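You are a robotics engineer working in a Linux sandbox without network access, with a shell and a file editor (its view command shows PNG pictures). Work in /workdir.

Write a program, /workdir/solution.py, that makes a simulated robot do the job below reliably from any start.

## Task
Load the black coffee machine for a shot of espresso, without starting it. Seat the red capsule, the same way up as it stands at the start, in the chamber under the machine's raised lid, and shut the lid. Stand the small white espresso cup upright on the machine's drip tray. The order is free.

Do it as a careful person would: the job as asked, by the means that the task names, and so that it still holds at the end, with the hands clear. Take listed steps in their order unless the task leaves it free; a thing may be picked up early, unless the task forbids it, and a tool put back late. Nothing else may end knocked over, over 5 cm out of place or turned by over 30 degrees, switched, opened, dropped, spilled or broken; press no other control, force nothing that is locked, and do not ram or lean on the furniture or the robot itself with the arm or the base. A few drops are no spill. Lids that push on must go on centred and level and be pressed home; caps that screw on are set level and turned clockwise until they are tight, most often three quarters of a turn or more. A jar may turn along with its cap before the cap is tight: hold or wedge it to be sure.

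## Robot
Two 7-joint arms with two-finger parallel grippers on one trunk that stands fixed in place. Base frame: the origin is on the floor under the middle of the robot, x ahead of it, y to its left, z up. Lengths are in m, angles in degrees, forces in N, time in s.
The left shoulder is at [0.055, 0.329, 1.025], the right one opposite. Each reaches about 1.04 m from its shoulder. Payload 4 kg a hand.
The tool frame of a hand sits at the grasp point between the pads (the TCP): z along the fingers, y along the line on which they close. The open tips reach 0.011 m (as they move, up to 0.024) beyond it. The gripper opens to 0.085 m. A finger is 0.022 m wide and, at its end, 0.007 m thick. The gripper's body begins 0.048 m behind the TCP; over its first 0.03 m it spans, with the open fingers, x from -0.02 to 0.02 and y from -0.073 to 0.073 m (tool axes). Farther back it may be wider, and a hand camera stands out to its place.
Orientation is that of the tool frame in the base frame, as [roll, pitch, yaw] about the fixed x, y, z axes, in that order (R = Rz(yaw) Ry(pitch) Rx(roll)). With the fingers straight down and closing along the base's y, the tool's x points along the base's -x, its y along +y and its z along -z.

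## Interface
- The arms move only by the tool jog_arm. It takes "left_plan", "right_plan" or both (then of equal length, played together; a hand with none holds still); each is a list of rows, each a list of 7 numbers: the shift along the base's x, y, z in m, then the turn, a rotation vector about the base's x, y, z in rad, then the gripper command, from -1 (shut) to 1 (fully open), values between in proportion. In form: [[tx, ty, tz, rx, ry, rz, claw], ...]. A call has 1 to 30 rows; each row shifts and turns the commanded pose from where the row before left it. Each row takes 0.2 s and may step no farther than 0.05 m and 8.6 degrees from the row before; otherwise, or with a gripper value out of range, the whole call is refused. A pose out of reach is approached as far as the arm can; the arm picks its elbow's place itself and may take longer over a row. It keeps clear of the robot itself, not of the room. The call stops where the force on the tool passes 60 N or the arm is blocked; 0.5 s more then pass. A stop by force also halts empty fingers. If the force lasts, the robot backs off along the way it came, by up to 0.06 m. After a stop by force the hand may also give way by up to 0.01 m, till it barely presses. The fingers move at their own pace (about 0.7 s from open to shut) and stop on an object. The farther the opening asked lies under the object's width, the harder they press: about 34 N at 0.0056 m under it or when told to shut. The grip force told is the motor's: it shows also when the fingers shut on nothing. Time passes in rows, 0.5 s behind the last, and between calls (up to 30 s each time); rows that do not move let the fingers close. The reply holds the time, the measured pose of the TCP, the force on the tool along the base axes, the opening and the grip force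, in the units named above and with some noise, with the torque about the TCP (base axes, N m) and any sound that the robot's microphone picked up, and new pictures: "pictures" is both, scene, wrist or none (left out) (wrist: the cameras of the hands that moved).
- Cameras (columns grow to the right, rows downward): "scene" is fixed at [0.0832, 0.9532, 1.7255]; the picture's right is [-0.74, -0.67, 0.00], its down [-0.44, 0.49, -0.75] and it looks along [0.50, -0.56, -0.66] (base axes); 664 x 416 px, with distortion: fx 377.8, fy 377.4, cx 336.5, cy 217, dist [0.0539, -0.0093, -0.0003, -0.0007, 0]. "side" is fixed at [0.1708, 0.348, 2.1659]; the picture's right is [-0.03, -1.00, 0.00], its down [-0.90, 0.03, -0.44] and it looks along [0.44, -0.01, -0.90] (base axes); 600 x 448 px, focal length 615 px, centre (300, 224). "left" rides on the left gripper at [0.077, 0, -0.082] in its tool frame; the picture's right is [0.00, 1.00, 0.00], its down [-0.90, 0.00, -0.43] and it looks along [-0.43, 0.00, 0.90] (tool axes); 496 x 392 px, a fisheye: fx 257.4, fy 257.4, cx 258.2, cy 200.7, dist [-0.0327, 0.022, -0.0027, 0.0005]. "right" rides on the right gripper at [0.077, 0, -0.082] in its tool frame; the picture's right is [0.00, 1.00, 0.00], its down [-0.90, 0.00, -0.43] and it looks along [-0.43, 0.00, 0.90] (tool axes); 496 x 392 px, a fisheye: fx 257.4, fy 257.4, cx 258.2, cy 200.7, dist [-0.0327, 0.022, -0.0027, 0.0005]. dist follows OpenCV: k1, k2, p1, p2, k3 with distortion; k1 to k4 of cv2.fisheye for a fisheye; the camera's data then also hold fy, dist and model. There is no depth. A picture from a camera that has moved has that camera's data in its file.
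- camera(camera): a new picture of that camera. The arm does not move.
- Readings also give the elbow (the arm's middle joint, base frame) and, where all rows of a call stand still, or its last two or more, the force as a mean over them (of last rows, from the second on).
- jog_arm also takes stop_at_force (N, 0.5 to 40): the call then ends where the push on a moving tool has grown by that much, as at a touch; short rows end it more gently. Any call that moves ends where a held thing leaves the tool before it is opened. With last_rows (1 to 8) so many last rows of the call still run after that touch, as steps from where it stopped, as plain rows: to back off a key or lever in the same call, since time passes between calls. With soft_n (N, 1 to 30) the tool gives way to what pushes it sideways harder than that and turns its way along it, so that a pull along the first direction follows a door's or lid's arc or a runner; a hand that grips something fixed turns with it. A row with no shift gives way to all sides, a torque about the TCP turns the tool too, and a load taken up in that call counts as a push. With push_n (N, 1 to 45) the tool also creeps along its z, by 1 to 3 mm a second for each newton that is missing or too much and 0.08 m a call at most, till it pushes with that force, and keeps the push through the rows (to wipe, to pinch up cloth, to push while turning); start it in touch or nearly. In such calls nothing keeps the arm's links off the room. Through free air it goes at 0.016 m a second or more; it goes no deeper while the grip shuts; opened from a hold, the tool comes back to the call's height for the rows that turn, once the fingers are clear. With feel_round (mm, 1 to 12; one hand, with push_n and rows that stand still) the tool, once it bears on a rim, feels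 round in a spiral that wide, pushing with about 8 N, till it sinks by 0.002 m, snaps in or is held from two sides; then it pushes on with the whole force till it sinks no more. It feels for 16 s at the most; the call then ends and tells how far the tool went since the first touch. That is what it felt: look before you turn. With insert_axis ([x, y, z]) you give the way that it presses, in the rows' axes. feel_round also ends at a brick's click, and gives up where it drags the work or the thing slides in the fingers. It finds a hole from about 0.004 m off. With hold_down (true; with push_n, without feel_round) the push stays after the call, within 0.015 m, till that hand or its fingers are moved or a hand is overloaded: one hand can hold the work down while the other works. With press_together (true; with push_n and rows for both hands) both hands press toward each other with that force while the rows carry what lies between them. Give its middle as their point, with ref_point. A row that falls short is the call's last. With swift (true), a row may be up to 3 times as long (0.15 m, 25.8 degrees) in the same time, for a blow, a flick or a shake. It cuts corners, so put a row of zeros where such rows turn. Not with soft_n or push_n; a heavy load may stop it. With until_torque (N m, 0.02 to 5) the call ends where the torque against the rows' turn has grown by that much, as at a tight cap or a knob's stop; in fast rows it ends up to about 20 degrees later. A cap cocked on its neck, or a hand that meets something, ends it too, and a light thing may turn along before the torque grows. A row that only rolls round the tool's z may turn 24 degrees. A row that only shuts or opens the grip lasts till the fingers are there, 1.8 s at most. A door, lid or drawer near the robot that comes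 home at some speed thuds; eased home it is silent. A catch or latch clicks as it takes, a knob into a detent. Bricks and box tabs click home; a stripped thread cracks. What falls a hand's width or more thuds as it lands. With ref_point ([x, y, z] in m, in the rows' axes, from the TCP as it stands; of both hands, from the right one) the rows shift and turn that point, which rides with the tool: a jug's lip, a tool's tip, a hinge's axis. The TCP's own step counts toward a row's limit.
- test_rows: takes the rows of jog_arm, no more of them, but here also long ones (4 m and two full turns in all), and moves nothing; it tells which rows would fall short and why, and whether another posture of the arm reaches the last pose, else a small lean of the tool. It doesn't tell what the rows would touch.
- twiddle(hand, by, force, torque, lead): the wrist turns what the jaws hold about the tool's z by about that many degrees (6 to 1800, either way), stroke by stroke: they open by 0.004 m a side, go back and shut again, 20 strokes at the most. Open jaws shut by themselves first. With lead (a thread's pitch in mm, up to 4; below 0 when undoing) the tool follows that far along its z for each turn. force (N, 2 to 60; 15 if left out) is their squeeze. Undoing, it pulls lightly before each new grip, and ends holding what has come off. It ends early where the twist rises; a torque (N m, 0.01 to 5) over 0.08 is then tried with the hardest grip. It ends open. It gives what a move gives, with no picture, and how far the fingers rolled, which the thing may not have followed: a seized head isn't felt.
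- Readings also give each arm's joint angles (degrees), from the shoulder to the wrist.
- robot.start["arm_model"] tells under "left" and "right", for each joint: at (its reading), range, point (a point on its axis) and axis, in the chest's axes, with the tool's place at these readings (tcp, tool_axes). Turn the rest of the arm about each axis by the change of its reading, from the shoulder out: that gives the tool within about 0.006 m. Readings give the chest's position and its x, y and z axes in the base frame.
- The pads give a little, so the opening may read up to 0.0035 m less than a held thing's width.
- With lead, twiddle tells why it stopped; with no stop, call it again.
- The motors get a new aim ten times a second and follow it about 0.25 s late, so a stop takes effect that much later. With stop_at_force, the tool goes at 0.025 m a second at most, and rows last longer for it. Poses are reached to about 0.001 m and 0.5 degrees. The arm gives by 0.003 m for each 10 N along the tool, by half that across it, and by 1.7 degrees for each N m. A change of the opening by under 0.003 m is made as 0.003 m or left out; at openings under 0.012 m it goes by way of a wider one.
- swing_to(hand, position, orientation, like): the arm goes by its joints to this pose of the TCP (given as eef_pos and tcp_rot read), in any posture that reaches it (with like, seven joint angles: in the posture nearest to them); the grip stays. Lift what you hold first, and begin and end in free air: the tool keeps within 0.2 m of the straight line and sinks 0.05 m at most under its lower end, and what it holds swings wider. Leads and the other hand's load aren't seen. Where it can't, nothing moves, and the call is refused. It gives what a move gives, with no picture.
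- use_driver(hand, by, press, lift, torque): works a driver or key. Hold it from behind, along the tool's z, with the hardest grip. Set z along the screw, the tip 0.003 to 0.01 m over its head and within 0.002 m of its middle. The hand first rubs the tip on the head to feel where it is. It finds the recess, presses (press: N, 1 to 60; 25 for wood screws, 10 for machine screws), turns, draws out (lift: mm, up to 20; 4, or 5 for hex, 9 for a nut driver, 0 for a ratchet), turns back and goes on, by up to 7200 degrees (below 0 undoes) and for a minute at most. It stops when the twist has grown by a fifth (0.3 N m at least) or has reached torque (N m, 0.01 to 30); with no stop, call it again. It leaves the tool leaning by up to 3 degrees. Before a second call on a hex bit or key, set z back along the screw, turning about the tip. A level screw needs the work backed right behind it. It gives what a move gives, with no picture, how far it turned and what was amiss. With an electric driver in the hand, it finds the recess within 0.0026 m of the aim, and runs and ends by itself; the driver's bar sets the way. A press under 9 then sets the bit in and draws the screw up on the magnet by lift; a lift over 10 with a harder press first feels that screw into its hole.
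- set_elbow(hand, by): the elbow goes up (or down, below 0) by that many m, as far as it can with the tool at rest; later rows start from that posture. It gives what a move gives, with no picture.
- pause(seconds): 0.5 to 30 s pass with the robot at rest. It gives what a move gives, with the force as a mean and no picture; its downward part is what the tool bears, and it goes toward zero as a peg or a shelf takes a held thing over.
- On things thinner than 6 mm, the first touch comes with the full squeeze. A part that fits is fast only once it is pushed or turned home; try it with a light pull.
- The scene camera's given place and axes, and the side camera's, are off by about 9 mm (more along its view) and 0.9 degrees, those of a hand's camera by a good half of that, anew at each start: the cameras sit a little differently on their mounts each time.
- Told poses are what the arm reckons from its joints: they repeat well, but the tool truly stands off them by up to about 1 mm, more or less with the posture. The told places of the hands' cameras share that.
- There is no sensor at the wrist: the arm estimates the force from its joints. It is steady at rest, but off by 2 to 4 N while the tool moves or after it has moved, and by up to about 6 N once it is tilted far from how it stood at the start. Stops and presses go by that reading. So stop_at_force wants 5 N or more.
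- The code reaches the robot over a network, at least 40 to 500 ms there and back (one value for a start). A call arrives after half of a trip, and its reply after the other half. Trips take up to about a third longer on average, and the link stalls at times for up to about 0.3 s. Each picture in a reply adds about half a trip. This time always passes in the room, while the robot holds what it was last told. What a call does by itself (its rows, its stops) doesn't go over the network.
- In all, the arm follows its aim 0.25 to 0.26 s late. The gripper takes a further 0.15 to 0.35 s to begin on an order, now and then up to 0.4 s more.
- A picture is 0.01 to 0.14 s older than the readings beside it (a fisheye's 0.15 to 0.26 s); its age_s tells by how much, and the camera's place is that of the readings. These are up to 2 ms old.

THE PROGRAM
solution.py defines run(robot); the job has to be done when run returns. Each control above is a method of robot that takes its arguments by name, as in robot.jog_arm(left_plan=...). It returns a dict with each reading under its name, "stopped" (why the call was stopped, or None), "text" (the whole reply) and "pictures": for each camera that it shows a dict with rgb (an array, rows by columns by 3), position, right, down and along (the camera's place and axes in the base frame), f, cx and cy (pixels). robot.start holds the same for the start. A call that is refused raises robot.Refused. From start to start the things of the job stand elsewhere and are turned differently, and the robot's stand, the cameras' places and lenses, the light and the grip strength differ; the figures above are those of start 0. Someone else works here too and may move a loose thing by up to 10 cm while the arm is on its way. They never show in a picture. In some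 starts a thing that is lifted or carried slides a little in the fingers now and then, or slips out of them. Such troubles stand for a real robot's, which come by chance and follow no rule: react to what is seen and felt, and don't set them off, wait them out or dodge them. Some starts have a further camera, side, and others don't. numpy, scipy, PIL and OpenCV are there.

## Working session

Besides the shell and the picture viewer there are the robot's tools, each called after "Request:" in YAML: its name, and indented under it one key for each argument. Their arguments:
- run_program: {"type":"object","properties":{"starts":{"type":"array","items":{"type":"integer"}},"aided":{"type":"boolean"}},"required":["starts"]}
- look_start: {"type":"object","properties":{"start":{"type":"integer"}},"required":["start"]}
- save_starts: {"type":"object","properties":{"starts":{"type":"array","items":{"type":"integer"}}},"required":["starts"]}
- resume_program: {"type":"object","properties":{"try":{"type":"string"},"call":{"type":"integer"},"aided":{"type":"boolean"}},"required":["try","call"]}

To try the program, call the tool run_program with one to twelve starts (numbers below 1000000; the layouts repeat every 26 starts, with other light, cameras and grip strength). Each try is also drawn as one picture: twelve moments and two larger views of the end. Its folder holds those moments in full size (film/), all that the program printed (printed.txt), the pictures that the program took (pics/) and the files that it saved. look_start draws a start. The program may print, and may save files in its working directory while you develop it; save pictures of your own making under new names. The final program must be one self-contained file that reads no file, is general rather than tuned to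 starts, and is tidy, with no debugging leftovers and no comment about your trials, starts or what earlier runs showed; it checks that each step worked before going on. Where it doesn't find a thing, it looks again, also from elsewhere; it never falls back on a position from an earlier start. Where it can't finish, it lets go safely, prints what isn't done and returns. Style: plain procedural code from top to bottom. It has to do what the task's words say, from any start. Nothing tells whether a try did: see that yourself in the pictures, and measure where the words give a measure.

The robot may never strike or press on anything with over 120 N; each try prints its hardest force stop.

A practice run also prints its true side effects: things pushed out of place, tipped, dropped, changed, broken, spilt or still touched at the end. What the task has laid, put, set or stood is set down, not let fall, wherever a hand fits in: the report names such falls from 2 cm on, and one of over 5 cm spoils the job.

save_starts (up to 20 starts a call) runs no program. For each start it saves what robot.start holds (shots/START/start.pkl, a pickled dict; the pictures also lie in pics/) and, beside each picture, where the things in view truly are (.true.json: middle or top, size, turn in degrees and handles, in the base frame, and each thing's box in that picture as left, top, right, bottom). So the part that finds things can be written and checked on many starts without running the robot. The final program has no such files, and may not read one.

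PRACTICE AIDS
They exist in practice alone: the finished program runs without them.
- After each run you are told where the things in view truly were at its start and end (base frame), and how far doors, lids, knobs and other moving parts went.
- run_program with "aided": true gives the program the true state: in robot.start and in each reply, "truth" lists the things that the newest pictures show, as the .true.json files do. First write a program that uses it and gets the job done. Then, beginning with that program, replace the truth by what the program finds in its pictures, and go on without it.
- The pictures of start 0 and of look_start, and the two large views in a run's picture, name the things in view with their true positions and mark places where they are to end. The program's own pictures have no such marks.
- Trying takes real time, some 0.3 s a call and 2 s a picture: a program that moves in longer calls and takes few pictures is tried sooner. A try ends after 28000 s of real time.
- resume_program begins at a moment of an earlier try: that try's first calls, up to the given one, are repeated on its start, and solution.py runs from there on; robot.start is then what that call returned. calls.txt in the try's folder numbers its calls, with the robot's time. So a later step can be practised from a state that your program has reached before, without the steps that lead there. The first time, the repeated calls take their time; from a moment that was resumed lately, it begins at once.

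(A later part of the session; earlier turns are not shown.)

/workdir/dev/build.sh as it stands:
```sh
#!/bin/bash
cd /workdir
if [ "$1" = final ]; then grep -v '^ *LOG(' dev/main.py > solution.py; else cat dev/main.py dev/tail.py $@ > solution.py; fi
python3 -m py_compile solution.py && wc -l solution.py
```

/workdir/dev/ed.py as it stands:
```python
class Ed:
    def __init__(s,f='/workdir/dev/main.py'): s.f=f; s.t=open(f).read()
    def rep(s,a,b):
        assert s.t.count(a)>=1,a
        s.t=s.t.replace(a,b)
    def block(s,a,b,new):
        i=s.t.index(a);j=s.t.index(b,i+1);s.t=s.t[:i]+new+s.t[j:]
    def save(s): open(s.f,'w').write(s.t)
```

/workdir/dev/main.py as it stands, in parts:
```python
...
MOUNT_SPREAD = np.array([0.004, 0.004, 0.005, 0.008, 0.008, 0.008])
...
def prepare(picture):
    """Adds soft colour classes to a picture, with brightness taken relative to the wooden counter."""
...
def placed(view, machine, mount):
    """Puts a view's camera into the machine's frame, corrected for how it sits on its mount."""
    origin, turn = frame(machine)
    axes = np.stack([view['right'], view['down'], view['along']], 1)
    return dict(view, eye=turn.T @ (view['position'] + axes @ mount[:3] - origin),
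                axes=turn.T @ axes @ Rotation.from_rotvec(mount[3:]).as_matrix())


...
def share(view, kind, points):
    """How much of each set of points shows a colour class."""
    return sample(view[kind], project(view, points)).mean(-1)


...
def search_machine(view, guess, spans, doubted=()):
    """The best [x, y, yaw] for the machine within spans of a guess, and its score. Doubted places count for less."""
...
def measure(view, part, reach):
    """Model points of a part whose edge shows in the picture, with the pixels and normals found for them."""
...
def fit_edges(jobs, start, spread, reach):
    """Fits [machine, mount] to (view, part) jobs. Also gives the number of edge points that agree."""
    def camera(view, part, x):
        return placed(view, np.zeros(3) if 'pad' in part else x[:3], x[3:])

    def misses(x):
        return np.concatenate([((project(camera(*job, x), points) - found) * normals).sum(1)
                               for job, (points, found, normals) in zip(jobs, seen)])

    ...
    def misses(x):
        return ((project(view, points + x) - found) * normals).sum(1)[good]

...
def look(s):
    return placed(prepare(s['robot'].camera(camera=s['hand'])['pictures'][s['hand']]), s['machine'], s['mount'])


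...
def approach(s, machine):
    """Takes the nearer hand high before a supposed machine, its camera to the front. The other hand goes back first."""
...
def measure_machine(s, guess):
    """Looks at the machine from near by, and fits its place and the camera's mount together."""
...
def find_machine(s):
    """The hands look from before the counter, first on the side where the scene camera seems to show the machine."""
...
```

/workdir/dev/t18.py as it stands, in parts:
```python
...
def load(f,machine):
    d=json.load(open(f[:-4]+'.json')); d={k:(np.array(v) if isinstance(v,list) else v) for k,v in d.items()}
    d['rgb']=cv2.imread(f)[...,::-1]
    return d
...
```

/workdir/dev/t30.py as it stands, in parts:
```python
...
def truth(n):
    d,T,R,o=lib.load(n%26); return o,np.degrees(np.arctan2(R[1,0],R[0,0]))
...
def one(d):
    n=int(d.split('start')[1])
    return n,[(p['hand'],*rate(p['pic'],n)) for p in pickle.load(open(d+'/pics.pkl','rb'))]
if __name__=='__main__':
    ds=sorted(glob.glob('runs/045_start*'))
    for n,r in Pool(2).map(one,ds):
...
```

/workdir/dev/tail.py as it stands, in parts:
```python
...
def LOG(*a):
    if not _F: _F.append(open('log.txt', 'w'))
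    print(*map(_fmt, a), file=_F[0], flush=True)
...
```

View /workdir/dev/z.png

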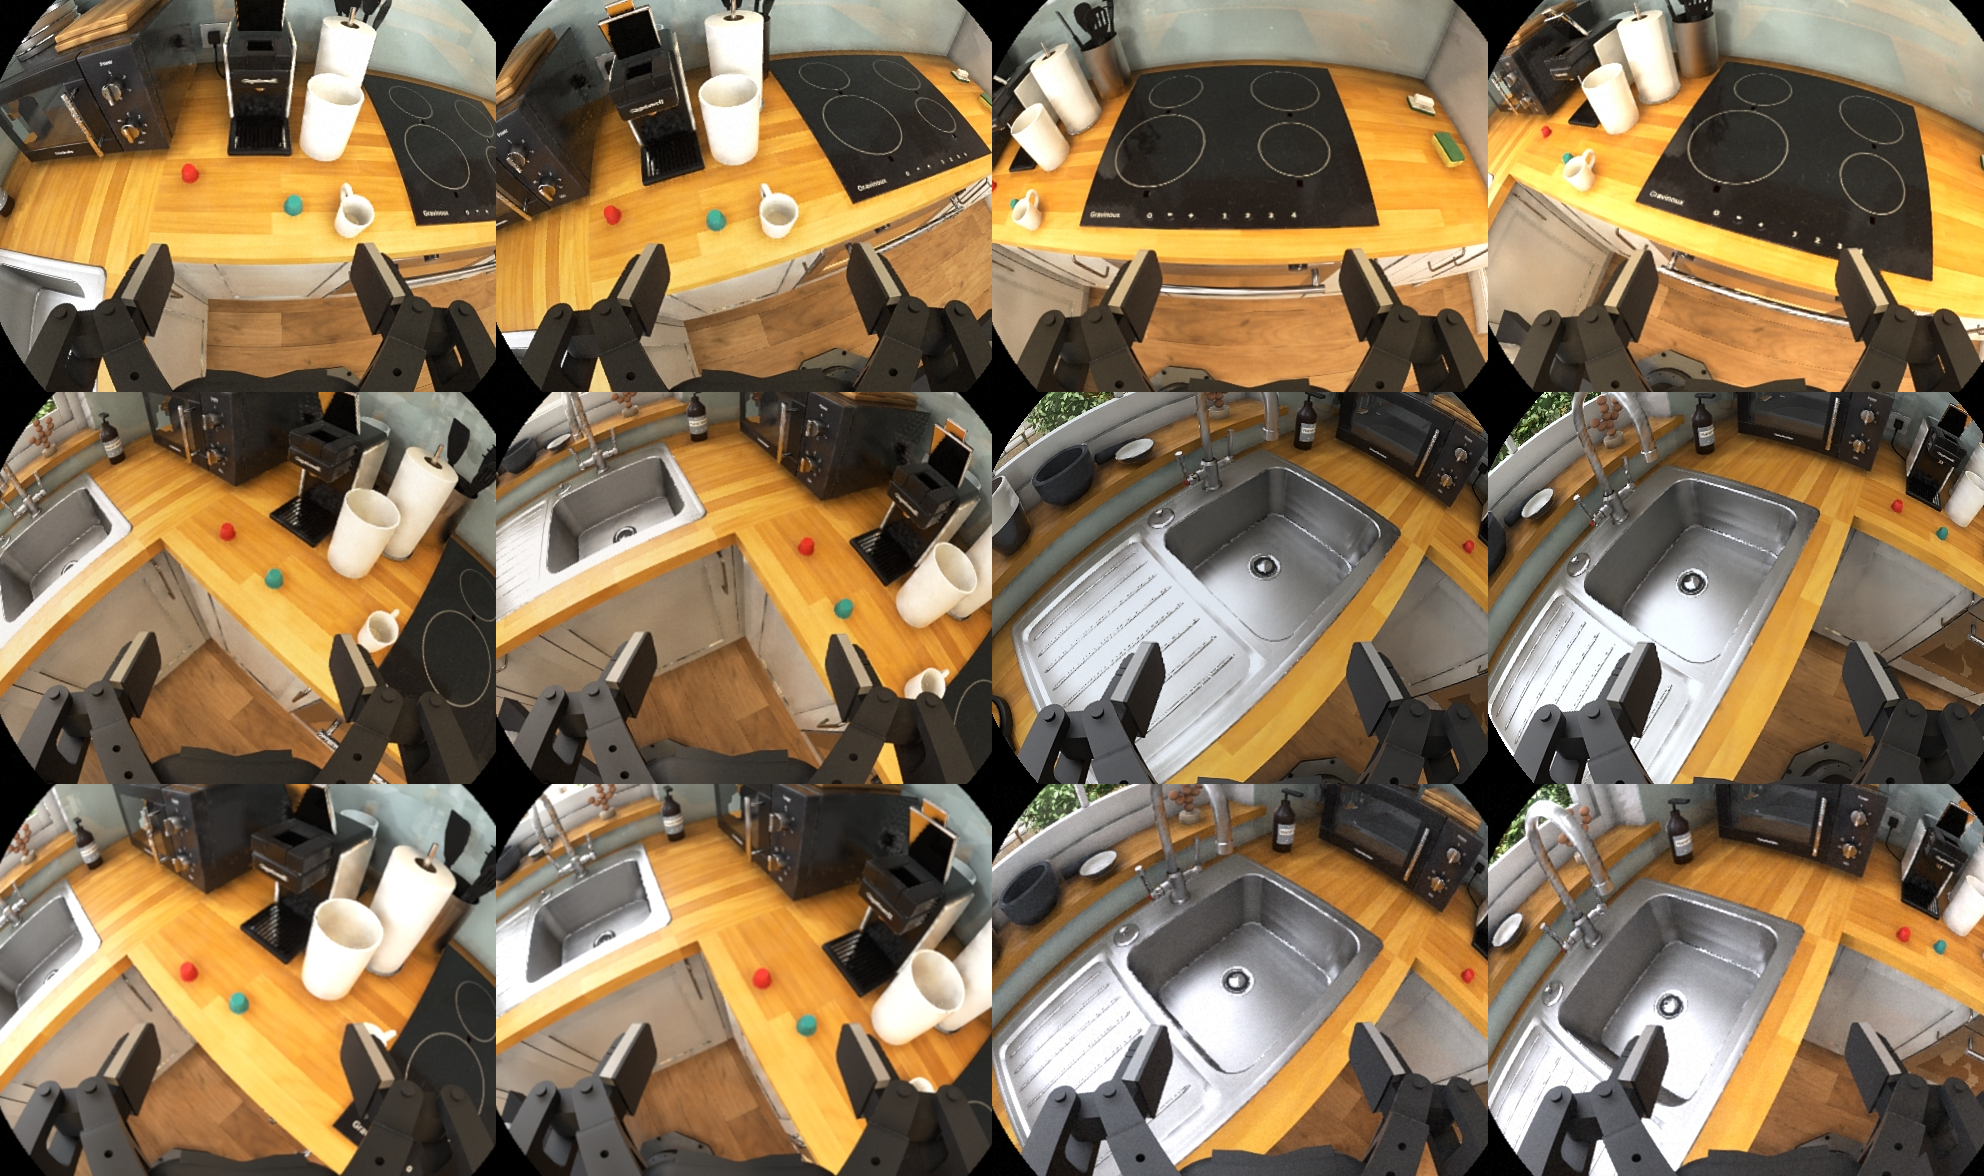

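```bash
cd /workdir && cat > dev/t31.py <<'EOF'
import sys; sys.path[:0]=['/workdir/dev','/workdir']
from t30 import *
T,H,C=S.TRAY_TOP,S.HEAD_TOP,S.COUNTER; L=S.lattice
G=(('dark', L([-.053, -.035], [-.056, -.04], [T])),('dark', L([-.053, -.035], [.056, .04], [T])),('dark', L([-.025, .02], [-.035, .035], [H])),
('dark', L([-.034], [-.035, 0, .035], [1.08, 1.12])),('dark', L([.046], [-.035, .035], [.96, 1.0])),('wood', L([-.075, -.09], [-.06, -.02, .02, .06], [C])),
('wood', L([-.055, -.02, .015, .05], [.082], [C])),('wood', L([-.06, -.045, -.03], [-.08], [C])))
def groups(v,g):
    w=S.placed(v,g,np.zeros(6)); return np.array([S.share(w,k,p) for k,p in G])
def edge(v,g):
    fit,agree=S.fit_edges([(v,'mouth'),(v,'tray')],np.r_[g,np.zeros(6)],np.r_[0.05,0.05,20,S.MOUNT_SPREAD],18)
    w=S.placed(v,fit[:3],fit[3:])
    return agree,len(S.measure(w,'mouth',3)[0]),len(S.measure(w,'tray',3)[0])
def one(d):
    n=int(d.split('start')[1]); o,yaw=truth(n); t=np.r_[o[:2],yaw]; out=[]
    for i,p in enumerate(pickle.load(open(d+'/pics.pkl','rb'))):
        v=S.prepare(p['pic'])
        g,s=S.search_machine(v,t,[0.02,0.02,8]); f,sf=S.search_machine(v,*S.WITHIN_REACH,[t,t])
        out.append(f"{n:3} {i} T {s:.2f} {groups(v,g)} {edge(v,g)} | F {sf:.2f} {groups(v,f)} {edge(v,f)}")
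    return out
if __name__=='__main__':
    np.set_printoptions(precision=1)
    for r in Pool(2).map(one,sorted(glob.glob('runs/045_start*'))): print('\n'.join(r))
EOF
python3 dev/t31.py 2>&1 | tail -42
```

```text
  1 0 T 1.00 [1. 1. 1. 1. 1. 1. 1. 1.] (60, 32, 28) | F 0.48 [1.  0.9 1.  1.  1.  0.9 0.7 1. ] (6, 2, 8)
  1 1 T 0.75 [1. 1. 1. 1. 1. 1. 1. 1.] (59, 32, 27) | F 0.45 [1.  0.8 1.  1.  1.  1.  0.7 1. ] (7, 2, 10)
  1 2 T 0.00 [0.  0.  0.  0.  0.2 0.8 1.  0. ] (14, 0, 14) | F 0.32 [1.  1.  1.  0.8 0.9 1.  0.5 1. ] (15, 5, 11)
  1 3 T 1.00 [1. 1. 1. 1. 1. 1. 1. 1.] (40, 16, 24) | F 0.35 [1.  1.  1.  0.9 0.9 1.  0.5 1. ] (27, 5, 22)
 11 0 T 0.76 [1.  1.  1.  1.  0.8 1.  1.  1. ] (58, 32, 26) | F 0.55 [0.9 1.  1.  1.  1.  1.  0.9 0.9] (20, 6, 20)
 11 1 T 1.00 [1. 1. 1. 1. 1. 1. 1. 1.] (60, 32, 28) | F 0.48 [0.9 1.  1.  1.  1.  1.  0.8 0.8] (20, 2, 20)
 11 2 T 0.00 [1.  0.5 0.  0.  0.5 0.9 1.  0.7] (21, 0, 21) | F 0.36 [1.  1.  1.  0.9 0.8 1.  0.5 1. ] (26, 7, 14)
 11 3 T 0.98 [1. 1. 1. 1. 1. 1. 1. 1.] (49, 24, 25) | F 0.36 [1.  1.  1.  1.  0.8 1.  0.7 1. ] (25, 5, 19)
 15 0 T 1.00 [1. 1. 1. 1. 1. 1. 1. 1.] (59, 32, 27) | F 0.52 [0.9 1.  1.  1.  1.  1.  0.8 0.9] (24, 6, 21)
 15 1 T 0.70 [1. 1. 1. 1. 1. 1. 1. 1.] (59, 32, 27) | F 0.43 [0.9 0.9 1.  1.  1.  0.9 0.6 0.9] (14, 6, 14)
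 15 2 T 0.00 [0.7 0.  0.  0.  0.2 1.  1.  0.3] (2, 0, 3) | F 0.42 [1.  1.  1.  1.  0.8 1.  0.7 1. ] (23, 8, 15)
 15 3 T 1.00 [0.9 1.  1.  1.  1.  1.  1.  1. ] (43, 19, 24) | F 0.34 [1.  1.  1.  1.  0.8 1.  0.6 1. ] (14, 3, 13)
 21 0 T 0.70 [1. 1. 1. 1. 1. 1. 1. 1.] (58, 32, 26) | F 0.29 [0.9 0.8 1.  1.  1.  1.  0.5 0.9] (13, 12, 9)
 21 1 T 0.70 [1. 1. 1. 1. 1. 1. 1. 1.] (64, 32, 32) | F 0.32 [1.  0.9 1.  1.  1.  0.9 0.5 1. ] (8, 3, 6)
 21 2 T 0.03 [1.  0.3 0.5 0.7 0.2 1.  1.  0.7] (40, 19, 24) | F 0.10 [0.5 1.  1.  1.  1.  1.  0.2 0.7] (14, 3, 12)
 21 3 T 0.14 [1.  0.5 1.  1.  0.2 1.  0.9 1. ] (48, 23, 24) | F 0.65 [1. 1. 1. 1. 1. 1. 1. 1.] (26, 9, 22)
276 0 T 0.70 [1. 1. 1. 1. 1. 1. 1. 1.] (64, 32, 32) | F 0.34 [1.  0.8 1.  0.9 1.  0.9 0.5 1. ] (12, 10, 4)
276 1 T 0.70 [1.  0.8 1.  1.  1.  1.  1.  1. ] (64, 32, 32) | F 0.49 [0.9 0.9 1.  1.  1.  0.9 0.7 1. ] (10, 3, 15)
276 2 T 0.00 [1.  0.2 0.2 0.2 0.2 1.  1.  0.7] (24, 0, 24) | F 0.09 [0.5 1.  1.  1.  1.  1.  0.2 0.7] (14, 3, 12)
276 3 T 0.08 [1.  0.3 1.  1.  0.2 1.  1.  0.7] (45, 21, 24) | F 0.66 [1.  1.  1.  1.  1.  1.  0.9 1. ] (24, 4, 22)
  5 0 T 0.47 [1.  1.  1.  1.  0.5 1.  1.  1. ] (56, 31, 25) | F 0.55 [0.9 1.  1.  1.  1.  1.  0.8 0.9] (8, 4, 7)
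  5 1 T 1.00 [1. 1. 1. 1. 1. 1. 1. 1.] (59, 32, 27) | F 0.51 [0.9 1.  1.  1.  1.  1.  0.8 0.9] (8, 6, 16)
  5 2 T 0.10 [1.  0.5 0.5 0.5 1.  1.  1.  0.9] (25, 0, 25) | F 0.35 [1.  1.  1.  1.  0.8 1.  0.6 1. ] (16, 8, 11)
  5 3 T 0.68 [0.9 1.  1.  1.  1.  1.  1.  1. ] (47, 23, 24) | F 0.33 [1.  1.  1.  0.8 0.8 1.  0.6 1. ] (23, 2, 22)
524 0 T 0.70 [1. 1. 1. 1. 1. 1. 1. 1.] (64, 32, 32) | F 0.32 [0.9 0.8 0.8 0.9 1.  1.  0.5 0.9] (17, 18, 10)
524 1 T 0.70 [1.  0.9 1.  1.  1.  1.  1.  1. ] (62, 32, 30) | F 0.43 [0.9 1.  1.  1.  1.  0.9 0.8 1. ] (15, 8, 10)
524 2 T 0.00 [1.  0.3 0.2 0.2 0.2 1.  1.  0.7] (24, 1, 24) | F 0.09 [0.5 0.9 1.  1.  0.9 1.  0.2 0.8] (13, 6, 12)
524 3 T 0.09 [1.  0.3 1.  1.  0.2 1.  1.  0.7] (44, 19, 24) | F 0.60 [1.  1.  1.  1.  1.  1.  0.9 0.9] (27, 0, 21)
550 0 T 0.70 [1. 1. 1. 1. 1. 1. 1. 1.] (58, 32, 32) | F 0.33 [1.  0.8 1.  1.  1.  1.  0.5 1. ] (11, 8, 6)
550 1 T 0.70 [1.  0.9 1.  1.  1.  1.  1.  1. ] (63, 32, 31) | F 0.42 [0.9 0.9 1.  1.  1.  0.9 0.8 1. ] (14, 8, 8)
550 2 T 0.00 [1.  0.2 0.2 0.2 0.2 1.  1.  0.7] (24, 0, 24) | F 0.09 [0.5 1.  1.  1.  1.  1.  0.2 0.7] (16, 7, 12)
550 3 T 0.09 [1.  0.3 1.  1.  0.2 1.  1.  0.7] (42, 18, 24) | F 0.61 [1.  1.  1.  1.  1.  1.  0.9 1. ] (10, 9, 10)
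603 0 T 0.41 [1.  1.  1.  1.  0.5 1.  1.  0.7] (56, 31, 25) | F 0.59 [1.  1.  1.  1.  1.  1.  0.9 0.9] (16, 6, 16)
603 1 T 1.00 [1. 1. 1. 1. 1. 1. 1. 1.] (59, 32, 27) | F 0.51 [0.9 1.  1.  1.  1.  1.  0.8 0.9] (17, 6, 19)
603 2 T 0.02 [1.  0.4 0.  0.5 0.6 1.  1.  0.7] (25, 0, 25) | F 0.35 [1.  1.  1.  1.  0.8 1.  0.5 1. ] (20, 7, 18)
603 3 T 0.70 [0.9 1.  1.  1.  1.  1.  1.  1. ] (55, 30, 25) | F 0.35 [1.  1.  1.  0.9 0.8 1.  0.6 1. ] (19, 1, 13)
614 0 T 0.70 [1. 1. 1. 1. 1. 1. 1. 1.] (64, 32, 32) | F 0.29 [0.9 0.8 1.  1.  1.  0.9 0.5 1. ] (17, 14, 4)
614 1 T 0.70 [1.  0.9 1.  1.  1.  1.  1.  1. ] (63, 32, 31) | F 0.41 [0.8 1.  1.  1.  1.  0.9 0.7 1. ] (13, 8, 9)
614 2 T 0.00 [1.  0.2 0.2 0.2 0.2 1.  1.  0.7] (24, 2, 24) | F 0.08 [0.9 0.7 0.8 1.  0.9 0.7 0.2 0.9] (14, 4, 2)
614 3 T 0.07 [1.  0.3 1.  1.  0.2 1.  1.  0.7] (45, 21, 24) | F 0.61 [1.  1.  1.  1.  1.  1.  0.9 0.9] (20, 7, 22)
```

```bash
cd /workdir && cat > dev/e46.py <<'EOF'
import sys; sys.path.insert(0,'/workdir/dev')
from ed import Ed
e=Ed()
e.rep('''def search_machine(view, guess, spans, doubted=()):
    """The best [x, y, yaw] for the machine within spans of a guess, and its score. Doubted places count for less."""''',
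'''def search_machine(view, guess, spans, ruled_out=()):
    """The [x, y, yaw] within spans of a guess at which the colours fit the machine best."""''')
e.rep('''        for place in doubted:
            score[:, np.linalg.norm(spots[:, :2] - place[:2], axis=1) < 0.15] *= 0.3
''','''        for place in ruled_out:
            score[:, np.linalg.norm(spots[:, :2] - place[:2], axis=1) < 0.12] *= 0.01
''')
e.rep("    return guess, score.max()\n","    return guess\n")
e.rep('''    return x, int((np.abs(misses(x)) < 2).sum())
''','''    return x, int((np.abs(misses(x)) < 2).sum())


def spot_machine(view):
    """The machine's place in a hand's picture, or None. Dark corners look alike, so its edges must agree as well."""
    ruled_out = []
    for _ in range(3):
        guess = search_machine(view, *WITHIN_REACH, ruled_out)
        fit, agree = fit_edges([(view, 'mouth'), (view, 'tray')], np.r_[guess, np.zeros(6)], FIT_SPREAD, 18)
        LOG('spotted', guess, fit[:3], agree)
        if agree >= 40:
            return fit[:3]
        ruled_out.append(guess)
    return None
''')
e.rep("WITHIN_REACH = [0.72, 0, 0], [0.42, 0.9, 80]  # Where the machine is sought: middle and span of x, y and yaw.\nMOUNT_SPREAD = np.array([0.004, 0.004, 0.005, 0.008, 0.008, 0.008])\n",
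"""
# Where the machine is sought (middle and span of x, y, yaw); how freely its place and a camera's mount are fitted.
WITHIN_REACH = [0.72, 0, 0], [0.42, 0.9, 80]
FIT_SPREAD = np.array([0.05, 0.05, 20, 0.004, 0.004, 0.005, 0.008, 0.008, 0.008])
""")
e.rep("np.r_[0.05, 0.05, 20, MOUNT_SPREAD]","FIT_SPREAD")
e.block("def measure_machine(s, guess):","    for turn in (-15, 10, None):",'''def measure_machine(s):
    """Looks at the machine from near by, and fits its place and the camera's mount together."""
    view, jobs = look(s), []
    s['machine'] = search_machine(view, s['machine'], [0.05, 0.05, 16])
    LOG('confirm', s['machine'])
''')
e.block("def find_machine(s):", "# ---------------------------------------------------------------- picking up", '''def find_machine(s):
    """The hands look from before the counter, first on the side where the scene camera seems to show the machine."""
    scene = prepare(s['robot'].camera(camera='scene')['pictures']['scene'])
    side = 1 if search_machine(scene, *WITHIN_REACH)[1] > 0 else -1
    for y, yaw in ((0.33, 0), (0.15, -20), (-0.33, 0), (-0.15, 20)):
        place = spot_machine(look(s)) if approach(s, [0.75, side * y, side * yaw]) else None
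        if place is not None and approach(s, place) and measure_machine(s):
            return True
    return False


''')
e.save()
EOF
python3 dev/e46.py && grep -n "MOUNT_SPREAD\|raise_hand\|doubted" dev/main.py; cat > dev/t32.py <<'EOF'
import sys; sys.path[:0]=['/workdir/dev','/workdir']
from t30 import *
import time
def one(d):
    n=int(d.split('start')[1]); o,yaw=truth(n); t=np.r_[o[:2],yaw]; out=[]
    for i,p in enumerate(pickle.load(open(d+'/pics.pkl','rb'))):
        ag=[]; S.LOG=lambda *a:ag.append(a[-1])
        t0=time.time(); g=S.spot_machine(S.prepare(p['pic']))
        out.append(f"{i}: {None if g is None else np.round((g-t)*[1e3,1e3,1]).astype(int)} {ag}")
    return f'{n:3} '+'  '.join(out)
if __name__=='__main__':
    for r in Pool(2).map(one,sorted(glob.glob('runs/045_start*'))): print(r)
EOF
python3 dev/t32.py
```

```text
  1 0: [ 1 10 -1] [60]  1: [-4 10 -1] [59]  2: None [15, 15, 1]  3: [-9  3 -1] [40]
 11 0: [-5  6  0] [20, 58]  1: [-6  5  0] [60]  2: None [26, 19, 0]  3: [-3  2 -1] [49]
 15 0: [4 4 0] [59]  1: [1 4 0] [59]  2: None [23, 18, 12]  3: [2 0 0] [43]
 21 0: [ 7  1 -1] [58]  1: [10  0  0] [64]  2: None [14, 15, 10]  3: [3 7 0] [26, 47]
276 0: [ 0 -3  0] [64]  1: [-2 -4  0] [64]  2: None [14, 13, 15]  3: [-5  0  1] [24, 45]
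  5 0: [ 2 -2 -1] [8, 56]  1: [ 0 -3 -1] [59]  2: None [16, 14, 25]  3: [ 1  5 -1] [46]
524 0: [-1  5  1] [64]  1: [-2  7  0] [62]  2: None [13, 9, 18]  3: [-3  0  0] [27, 24, 44]
550 0: [1 8 0] [58]  1: [3 4 0] [63]  2: None [16, 17, 13]  3: [-2 -4  0] [10, 42]
603 0: [7 5 0] [16, 56]  1: [ 4  7 -1] [59]  2: None [20, 23, 10]  3: [-5  3 -1] [55]
614 0: [-6  2  0] [64]  1: [-6  1  0] [63]  2: None [14, 15, 13]  3: [-4  2  1] [20, 45]
```

```bash
cd /workdir && bash dev/build.sh && awk 'length>120' dev/main.py | head; cat dev/summ2.py | head -50
```

```text
1171 solution.py
import sys,re,os,glob
for r in sorted(os.listdir('/workdir/runs'))[-int(sys.argv[1]):]:
    L=open(f'/workdir/runs/{r}/log.txt').read().split('\n')
    g=lambda k:[l for l in L if l.startswith(k)]
    f=lambda x:[round(float(v)*1000,1) for v in re.findall(r'-?\d+\.\d+(?:e-\d+)?',x)]
    lid=[(f(l)[0],l.split()[-1][0]) for l in g('lid')]
    print(r,'plans',''.join(l.split()[1][1]+l[-3:-1].replace('ue','+').replace('se','s').replace('on','?') for l in g('plan')),'| cap',[f(l)[:2] for l in g('held capsule')][-1:],'seat',[l.split()[1][:4] for l in g('seated')],'cup',[f(l)[:3] for l in g('held cup')],'lid',lid,'unreach',len(g('  unreach')))
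    for l in g('  move False'):
        if 'changed by as' not in l and not re.search(r'err \[[^\]]*\]  \[',l) or re.search(r'err \[[^\]]*\]  \[',l) and max(map(abs,eval(re.search(r'err (\[[^\]]*\])',l)[1])))>5: print('    ',l[7:200])
    for l in L:
        if 'thud' in l: print('    thud:',l[:150])
```

Request:
run_program:
  starts: [276,524,603,1,21,7]
  aided: true

```text
start 276: the program ran to its end; ended at 140 s after 70 calls; force stops 0; side effects: none; picture: runs/046_start276/film.png
truly, at the start (base frame, m): coffee capsule middle [0.715, 0.467, 0.933], turned -119.0 degrees; capsule chamber top [0.821, 0.33, 1.11], turned 0.0 degrees; capsule lid middle [0.857, 0.33, 1.195], turned to 62.0 degrees (shut 0.0, open 80.0); espresso cup middle [0.626, 0.175, 0.949], turned 5.0 degrees; coffee machine drip tray top [0.812, 0.33, 0.936], turned 0.0 degrees; hob two zone key middle [0.624, -0.325, 0.926], slid to -0.0 (shut 0.0, open 0.002); hob three zone key middle [0.624, -0.365, 0.926], slid to -0.0 (shut 0.0, open 0.002); hob one zone key middle [0.624, -0.285, 0.926], slid to -0.0 (shut 0.0, open 0.002); hob four zone key middle [0.624, -0.405, 0.926], slid to -0.0 (shut 0.0, open 0.002); hob plus key middle [0.624, -0.225, 0.926], slid to -0.0 (shut 0.0, open 0.002); coffee capsule middle [0.645, 0.27, 0.933], turned 0.0 degrees; hob minus key middle [0.624, -0.185, 0.926], slid to -0.0 (shut 0.0, open 0.002); oven temperature dial middle [0.564, -0.425, 0.82], turned to 0.0 degrees (shut 0.0, open 260.0); hob power key middle [0.624, -0.145, 0.926], slid to -0.0 (shut 0.0, open 0.002); oven mode dial middle [0.564, -0.085, 0.82], turned to 0.0 degrees (shut 0.0, open 270.0)
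truly, at the end (base frame, m): coffee capsule middle [0.822, 0.331, 1.123], turned -129.0 degrees; capsule chamber top [0.821, 0.33, 1.11], turned 0.0 degrees; capsule lid middle [0.827, 0.33, 1.147], turned to -0.0 degrees (shut 0.0, open 80.0); espresso cup middle [0.82, 0.343, 0.965], turned 44.0 degrees; coffee machine drip tray top [0.812, 0.33, 0.936], turned 0.0 degrees; hob two zone key middle [0.624, -0.325, 0.926], slid to -0.0 (shut 0.0, open 0.002); hob three zone key middle [0.624, -0.365, 0.926], slid to -0.0 (shut 0.0, open 0.002); hob one zone key middle [0.624, -0.285, 0.926], slid to -0.0 (shut 0.0, open 0.002); hob four zone key middle [0.624, -0.405, 0.926], slid to -0.0 (shut 0.0, open 0.002); coffee capsule middle [0.645, 0.27, 0.933], turned 0.0 degrees; hob plus key middle [0.624, -0.225, 0.926], slid to -0.0 (shut 0.0, open 0.002); hob minus key middle [0.624, -0.185, 0.926], slid to -0.0 (shut 0.0, open 0.002); oven temperature dial middle [0.564, -0.425, 0.82], turned to 0.0 degrees (shut 0.0, open 260.0); hob power key middle [0.624, -0.145, 0.926], slid to -0.0 (shut 0.0, open 0.002); used capsule pot middle [0.8, 0.195, 0.995], turned 0.0 degrees; microwave power dial middle [0.76, 0.576, 1.114], turned to 180.0 degrees (shut 0.0, open 180.0)
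truly, parts that move: capsule lid turns from 0 (shut) to 80 (open) degrees: 62 at the start, -0 to 62 on the way, -0 at the end; hob two zone key slides from 0 (shut) to 2 (open) mm: -0 at the start, -0 to -0 on the way, -0 at the end; hob three zone key slides from 0 (shut) to 2 (open) mm: -0 at the start, -0 to -0 on the way, -0 at the end; hob one zone key slides from 0 (shut) to 2 (open) mm: -0 at the start, -0 to -0 on the way, -0 at the end; hob four zone key slides from 0 (shut) to 2 (open) mm: -0 at the start, -0 to -0 on the way, -0 at the end; hob plus key slides from 0 (shut) to 2 (open) mm: -0 at the start, -0 to -0 on the way, -0 at the end; hob minus key slides from 0 (shut) to 2 (open) mm: -0 at the start, -0 to -0 on the way, -0 at the end; oven temperature dial turns from 0 (shut) to 260 (open) degrees: 0 at the start, 0 to 0 on the way, 0 at the end
Done: cup on the tray, capsule seated, lid shut.

start 524: the program ran to its end; ended at 155 s after 70 calls; force stops 0; side effects: none; picture: runs/046_start524/film.png
truly, at the start (base frame, m): coffee capsule middle [0.568, 0.402, 0.933], turned -13.0 degrees; capsule chamber top [0.821, 0.33, 1.11], turned 0.0 degrees; capsule lid middle [0.857, 0.33, 1.195], turned to 62.0 degrees (shut 0.0, open 80.0); espresso cup middle [0.603, 0.156, 0.949], turned -28.0 degrees; coffee machine drip tray top [0.812, 0.33, 0.936], turned 0.0 degrees; hob two zone key middle [0.624, -0.325, 0.926], slid to -0.0 (shut 0.0, open 0.002); hob three zone key middle [0.624, -0.365, 0.926], slid to -0.0 (shut 0.0, open 0.002); hob one zone key middle [0.624, -0.285, 0.926], slid to -0.0 (shut 0.0, open 0.002); hob four zone key middle [0.624, -0.405, 0.926], slid to -0.0 (shut 0.0, open 0.002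); hob plus key middle [0.624, -0.225, 0.926], slid to -0.0 (shut 0.0, open 0.002); coffee capsule middle [0.645, 0.27, 0.933], turned 0.0 degrees; hob minus key middle [0.624, -0.185, 0.926], slid to -0.0 (shut 0.0, open 0.002); oven temperature dial middle [0.564, -0.425, 0.82], turned to 0.0 degrees (shut 0.0, open 260.0); hob power key middle [0.624, -0.145, 0.926], slid to -0.0 (shut 0.0, open 0.002); oven mode dial middle [0.564, -0.085, 0.82], turned to 0.0 degrees (shut 0.0, open 270.0)
truly, at the end (base frame, m): coffee capsule middle [0.819, 0.33, 1.123], turned 1.0 degrees; capsule chamber top [0.821, 0.33, 1.11], turned 0.0 degrees; capsule lid middle [0.827, 0.33, 1.147], turned to -0.0 degrees (shut 0.0, open 80.0); espresso cup middle [0.82, 0.317, 0.965], turned -47.0 degrees; coffee machine drip tray top [0.812, 0.33, 0.936], turned 0.0 degrees; hob two zone key middle [0.624, -0.325, 0.926], slid to -0.0 (shut 0.0, open 0.002); hob three zone key middle [0.624, -0.365, 0.926], slid to -0.0 (shut 0.0, open 0.002); hob one zone key middle [0.624, -0.285, 0.926], slid to -0.0 (shut 0.0, open 0.002); hob four zone key middle [0.624, -0.405, 0.926], slid to -0.0 (shut 0.0, open 0.002); coffee capsule middle [0.645, 0.27, 0.933], turned 0.0 degrees; hob plus key middle [0.624, -0.225, 0.926], slid to -0.0 (shut 0.0, open 0.002); hob minus key middle [0.624, -0.185, 0.926], slid to -0.0 (shut 0.0, open 0.002); oven temperature dial middle [0.564, -0.425, 0.82], turned to 0.0 degrees (shut 0.0, open 260.0); hob power key middle [0.624, -0.145, 0.926], slid to -0.0 (shut 0.0, open 0.002); used capsule pot middle [0.8, 0.195, 0.995], turned 0.0 degrees; microwave power dial middle [0.76, 0.576, 1.114], turned to 180.0 degrees (shut 0.0, open 180.0)
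truly, parts that move: capsule lid turns from 0 (shut) to 80 (open) degrees: 62 at the start, -0 to 62 on the way, -0 at the end; hob two zone key slides from 0 (shut) to 2 (open) mm: -0 at the start, -0 to -0 on the way, -0 at the end; hob three zone key slides from 0 (shut) to 2 (open) mm: -0 at the start, -0 to -0 on the way, -0 at the end; hob one zone key slides from 0 (shut) to 2 (open) mm: -0 at the start, -0 to -0 on the way, -0 at the end; hob four zone key slides from 0 (shut) to 2 (open) mm: -0 at the start, -0 to -0 on the way, -0 at the end; hob plus key slides from 0 (shut) to 2 (open) mm: -0 at the start, -0 to -0 on the way, -0 at the end; hob minus key slides from 0 (shut) to 2 (open) mm: -0 at the start, -0 to -0 on the way, -0 at the end; oven temperature dial turns from 0 (shut) to 260 (open) degrees: 0 at the start, 0 to 0 on the way, 0 at the end
Done: cup on the tray, capsule seated, lid shut.

start 603: the program ran to its end; ended at 164 s after 70 calls; force stops 0; side effects: none; picture: runs/046_start603/film.png
truly, at the start (base frame, m): coffee capsule middle [0.704, -0.105, 0.933], turned -105.0 degrees; capsule chamber top [0.849, -0.312, 1.11], turned -45.0 degrees; capsule lid middle [0.874, -0.337, 1.195], turned to 62.0 degrees (shut 0.0, open 80.0); espresso cup middle [0.549, -0.331, 0.949], turned 21.0 degrees; coffee machine drip tray top [0.843, -0.305, 0.936], turned -45.0 degrees; hob power key middle [0.374, -0.508, 0.926], slid to -0.0 (shut 0.0, open 0.002); hob minus key middle [0.346, -0.537, 0.926], slid to -0.0 (shut 0.0, open 0.002); hob plus key middle [0.317, -0.565, 0.926], slid to -0.0 (shut 0.0, open 0.002); oven mode dial middle [0.374, -0.423, 0.82], turned to 0.0 degrees (shut 0.0, open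 270.0); hob one zone key middle [0.275, -0.607, 0.926], slid to -0.0 (shut 0.0, open 0.002); coffee capsule middle [0.682, -0.23, 0.933], turned -45.0 degrees; hob two zone key middle [0.247, -0.636, 0.926], slid to -0.0 (shut 0.0, open 0.002); used capsule pot middle [0.739, -0.392, 0.995], turned -45.0 degrees; hob three zone key middle [0.218, -0.664, 0.926], slid to -0.0 (shut 0.0, open 0.002); hob four zone key middle [0.19, -0.692, 0.926], slid to -0.0 (shut 0.0, open 0.002)
truly, at the end (base frame, m): coffee capsule middle [0.849, -0.315, 1.123], turned -124.0 degrees; capsule chamber top [0.849, -0.312, 1.11], turned -45.0 degrees; capsule lid middle [0.853, -0.316, 1.147], turned to -0.0 degrees (shut 0.0, open 80.0); espresso cup middle [0.858, -0.302, 0.965], turned 4.0 degrees; coffee machine drip tray top [0.843, -0.305, 0.936], turned -45.0 degrees; coffee capsule middle [0.682, -0.23, 0.933], turned -45.0 degrees; used capsule pot middle [0.739, -0.392, 0.995], turned -45.0 degrees; microwave power dial middle [0.981, -0.095, 1.114], turned to 180.0 degrees (shut 0.0, open 180.0)
truly, parts that move: capsule lid turns from 0 (shut) to 80 (open) degrees: 62 at the start, -0 to 62 on the way, -0 at the end; hob power key slides from 0 (shut) to 2 (open) mm: -0 at the start, -0 to -0 on the way, -0 at the end; hob minus key slides from 0 (shut) to 2 (open) mm: -0 at the start, -0 to -0 on the way, -0 at the end; hob plus key slides from 0 (shut) to 2 (open) mm: -0 at the start, -0 to -0 on the way, -0 at the end; oven mode dial turns from 0 (shut) to 270 (open) degrees: 0 at the start, 0 to 0 on the way, 0 at the end; hob one zone key slides from 0 (shut) to 2 (open) mm: -0 at the start, -0 to -0 on the way, -0 at the end; hob two zone key slides from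 0 (shut) to 2 (open) mm: -0 at the start, -0 to -0 on the way, -0 at the end; hob three zone key slides from 0 (shut) to 2 (open) mm: -0 at the start, -0 to -0 on the way, -0 at the end
Done: cup on the tray, capsule seated, lid shut.

start 1: the program ran to its end; ended at 137 s after 66 calls; force stops 0; side effects: none; picture: runs/046_start1/film.png
truly, at the start (base frame, m): coffee capsule middle [0.8, -0.276, 0.933], turned -109.0 degrees; capsule chamber top [0.849, -0.453, 1.11], turned -45.0 degrees; capsule lid middle [0.874, -0.478, 1.195], turned to 62.0 degrees (shut 0.0, open 80.0); espresso cup middle [0.571, -0.556, 0.949], turned -52.0 degrees; coffee machine drip tray top [0.843, -0.447, 0.936], turned -45.0 degrees; coffee capsule middle [0.682, -0.371, 0.933], turned -45.0 degrees; hob power key middle [0.374, -0.65, 0.926], slid to -0.0 (shut 0.0, open 0.002); oven mode dial middle [0.374, -0.565, 0.82], turned to 0.0 degrees (shut 0.0, open 270.0); hob minus key middle [0.346, -0.678, 0.926], slid to -0.0 (shut 0.0, open 0.002); hob plus key middle [0.317, -0.706, 0.926], slid to -0.0 (shut 0.0, open 0.002); used capsule pot middle [0.739, -0.534, 0.995], turned -45.0 degrees
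truly, at the end (base frame, m): coffee capsule middle [0.847, -0.454, 1.123], turned -125.0 degrees; capsule chamber top [0.849, -0.453, 1.11], turned -45.0 degrees; capsule lid middle [0.853, -0.457, 1.147], turned to -0.0 degrees (shut 0.0, open 80.0); espresso cup middle [0.837, -0.462, 0.965], turned -92.0 degrees; coffee machine drip tray top [0.843, -0.447, 0.936], turned -45.0 degrees; coffee capsule middle [0.682, -0.371, 0.933], turned -45.0 degrees; used capsule pot middle [0.739, -0.534, 0.995], turned -45.0 degrees; microwave power dial middle [0.981, -0.236, 1.114], turned to 180.0 degrees (shut 0.0, open 180.0)
truly, parts that move: capsule lid turns from 0 (shut) to 80 (open) degrees: 62 at the start, -0 to 62 on the way, -0 at the end; hob power key slides from 0 (shut) to 2 (open) mm: -0 at the start, -0 to -0 on the way, -0 at the end; oven mode dial turns from 0 (shut) to 270 (open) degrees: 0 at the start, 0 to 0 on the way, 0 at the end; hob minus key slides from 0 (shut) to 2 (open) mm: -0 at the start, -0 to -0 on the way, -0 at the end; hob plus key slides from 0 (shut) to 2 (open) mm: -0 at the start, -0 to -0 on the way, -0 at the end; microwave power dial turns from 0 (shut) to 180 (open) degrees: 180 at the start, 180 to 180 on the way, 180 at the end; microwave timer dial turns from 0 (shut) to 300 (open) degrees: -0 at the start, -0 to -0 on the way, -0 at the end; coffee key slides from 0 (shut) to 2 (open) mm: -0 at the start, -0 to -0 on the way, -0 at the end
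Done: cup on the tray, capsule seated, lid shut.

start 21: the program ran to its end; ended at 123 s after 71 calls; force stops 0; side effects: none; picture: runs/046_start21/film.png
truly, at the start (base frame, m): coffee capsule middle [0.597, 0.428, 0.933], turned 106.0 degrees; capsule chamber top [0.821, 0.28, 1.11], turned 0.0 degrees; capsule lid middle [0.857, 0.28, 1.195], turned to 62.0 degrees (shut 0.0, open 80.0); espresso cup middle [0.576, 0.153, 0.949], turned -84.0 degrees; coffee machine drip tray top [0.812, 0.28, 0.936], turned 0.0 degrees; tap spout middle [0.279, 0.917, 1.192], turned to 0.0 degrees (shut 0.0, open 60.0); hob one zone key middle [0.624, -0.335, 0.926], slid to -0.0 (shut 0.0, open 0.002); hob two zone key middle [0.624, -0.375, 0.926], slid to -0.0 (shut 0.0, open 0.002); hob plus key middle [0.624, -0.275, 0.926], slid to -0.0 (shut 0.0, open 0.002); hob three zone key middle [0.624, -0.415, 0.926], slid to -0.0 (shut 0.0, open 0.002); hob minus key middle [0.624, -0.235, 0.926], slid to -0.0 (shut 0.0, open 0.002); hob four zone key middle [0.624, -0.455, 0.926], slid to -0.0 (shut 0.0, open 0.002); hob power key middle [0.624, -0.195, 0.926], slid to -0.0 (shut 0.0, open 0.002); hot tap middle [0.216, 0.995, 0.993], turned to 0.0 degrees (shut 0.0, open 85.0); oven temperature dial middle [0.564, -0.475, 0.82], turned to 0.0 degrees (shut 0.0, open 260.0); cold tap middle [0.343, 0.995, 0.993], turned to 0.0 degrees (shut 0.0, open 85.0)
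truly, at the end (base frame, m): coffee capsule middle [0.823, 0.28, 1.123], turned 94.0 degrees; capsule chamber top [0.821, 0.28, 1.11], turned 0.0 degrees; capsule lid middle [0.827, 0.28, 1.147], turned to -0.0 degrees (shut 0.0, open 80.0); espresso cup middle [0.82, 0.265, 0.965], turned -48.0 degrees; coffee machine drip tray top [0.812, 0.28, 0.936], turned 0.0 degrees; hob one zone key middle [0.624, -0.335, 0.926], slid to -0.0 (shut 0.0, open 0.002); hob two zone key middle [0.624, -0.375, 0.926], slid to -0.0 (shut 0.0, open 0.002); hob plus key middle [0.624, -0.275, 0.926], slid to -0.0 (shut 0.0, open 0.002); hob three zone key middle [0.624, -0.415, 0.926], slid to -0.0 (shut 0.0, open 0.002); coffee capsule middle [0.645, 0.22, 0.933], turned 0.0 degrees; hob minus key middle [0.624, -0.235, 0.926], slid to -0.0 (shut 0.0, open 0.002); hob four zone key middle [0.624, -0.455, 0.926], slid to -0.0 (shut 0.0, open 0.002); hob power key middle [0.624, -0.195, 0.926], slid to -0.0 (shut 0.0, open 0.002); oven temperature dial middle [0.564, -0.475, 0.82], turned to 0.0 degrees (shut 0.0, open 260.0); used capsule pot middle [0.8, 0.145, 0.995], turned 0.0 degrees; oven mode dial middle [0.564, -0.135, 0.82], turned to 0.0 degrees (shut 0.0, open 270.0)
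truly, parts that move: capsule lid turns from 0 (shut) to 80 (open) degrees: 62 at the start, -0 to 62 on the way, -0 at the end; tap spout turns from 0 (shut) to 60 (open) degrees: 0 at the start, 0 to 0 on the way, 0 at the end; hob one zone key slides from 0 (shut) to 2 (open) mm: -0 at the start, -0 to -0 on the way, -0 at the end; hob two zone key slides from 0 (shut) to 2 (open) mm: -0 at the start, -0 to -0 on the way, -0 at the end; hob plus key slides from 0 (shut) to 2 (open) mm: -0 at the start, -0 to -0 on the way, -0 at the end; hob three zone key slides from 0 (shut) to 2 (open) mm: -0 at the start, -0 to -0 on the way, -0 at the end; hob minus key slides from 0 (shut) to 2 (open) mm: -0 at the start, -0 to -0 on the way, -0 at the end; hob four zone key slides from 0 (shut) to 2 (open) mm: -0 at the start, -0 to -0 on the way, -0 at the end
Done: cup on the tray, capsule seated, lid shut.

start 7: the program ran to its end; ended at 143 s after 71 calls; force stops 0; side effects: none; picture: runs/046_start7/film.png
truly, at the start (base frame, m): coffee capsule middle [0.587, 0.555, 0.933], turned -133.0 degrees; capsule chamber top [0.821, 0.43, 1.11], turned 0.0 degrees; capsule lid middle [0.857, 0.43, 1.195], turned to 62.0 degrees (shut 0.0, open 80.0); espresso cup middle [0.646, 0.287, 0.949], turned 1.0 degrees; coffee machine drip tray top [0.812, 0.43, 0.936], turned 0.0 degrees; hob four zone key middle [0.624, -0.305, 0.926], slid to -0.0 (shut 0.0, open 0.002); hob three zone key middle [0.624, -0.265, 0.926], slid to -0.0 (shut 0.0, open 0.002); hob two zone key middle [0.624, -0.225, 0.926], slid to -0.0 (shut 0.0, open 0.002); hob one zone key middle [0.624, -0.185, 0.926], slid to -0.0 (shut 0.0, open 0.002); oven temperature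 dial middle [0.564, -0.325, 0.82], turned to 0.0 degrees (shut 0.0, open 260.0); hob plus key middle [0.624, -0.125, 0.926], slid to -0.0 (shut 0.0, open 0.002); hob minus key middle [0.624, -0.085, 0.926], slid to -0.0 (shut 0.0, open 0.002); tap spout middle [0.279, 1.067, 1.192], turned to 0.0 degrees (shut 0.0, open 60.0); hob power key middle [0.624, -0.045, 0.926], slid to -0.0 (shut 0.0, open 0.002)
truly, at the end (base frame, m): coffee capsule middle [0.818, 0.428, 1.123], turned -137.0 degrees; capsule chamber top [0.821, 0.43, 1.11], turned 0.0 degrees; capsule lid middle [0.827, 0.43, 1.147], turned to -0.0 degrees (shut 0.0, open 80.0); espresso cup middle [0.82, 0.443, 0.965], turned 49.0 degrees; coffee machine drip tray top [0.812, 0.43, 0.936], turned 0.0 degrees; hob four zone key middle [0.624, -0.305, 0.926], slid to -0.0 (shut 0.0, open 0.002); hob three zone key middle [0.624, -0.265, 0.926], slid to -0.0 (shut 0.0, open 0.002); coffee capsule middle [0.645, 0.37, 0.933], turned 0.0 degrees; hob two zone key middle [0.624, -0.225, 0.926], slid to -0.0 (shut 0.0, open 0.002); hob one zone key middle [0.624, -0.185, 0.926], slid to -0.0 (shut 0.0, open 0.002); oven temperature dial middle [0.564, -0.325, 0.82], turned to 0.0 degrees (shut 0.0, open 260.0); hob plus key middle [0.624, -0.125, 0.926], slid to -0.0 (shut 0.0, open 0.002); hob minus key middle [0.624, -0.085, 0.926], slid to -0.0 (shut 0.0, open 0.002); used capsule pot middle [0.8, 0.295, 0.995], turned 0.0 degrees; hob power key middle [0.624, -0.045, 0.926], slid to -0.0 (shut 0.0, open 0.002); microwave power dial middle [0.76, 0.676, 1.114], turned to 180.0 degrees (shut 0.0, open 180.0)
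truly, parts that move: capsule lid turns from 0 (shut) to 80 (open) degrees: 62 at the start, -0 to 62 on the way, -0 at the end; hob four zone key slides from 0 (shut) to 2 (open) mm: -0 at the start, -0 to -0 on the way, -0 at the end; hob three zone key slides from 0 (shut) to 2 (open) mm: -0 at the start, -0 to -0 on the way, -0 at the end; hob two zone key slides from 0 (shut) to 2 (open) mm: -0 at the start, -0 to -0 on the way, -0 at the end; hob one zone key slides from 0 (shut) to 2 (open) mm: -0 at the start, -0 to -0 on the way, -0 at the end; oven temperature dial turns from 0 (shut) to 260 (open) degrees: 0 at the start, 0 to 0 on the way, 0 at the end; hob plus key slides from 0 (shut) to 2 (open) mm: -0 at the start, -0 to -0 on the way, -0 at the end; hob minus key slides from 0 (shut) to 2 (open) mm: -0 at the start, -0 to -0 on the way, -0 at the end
Done: cup on the tray, capsule seated, lid shut.
```

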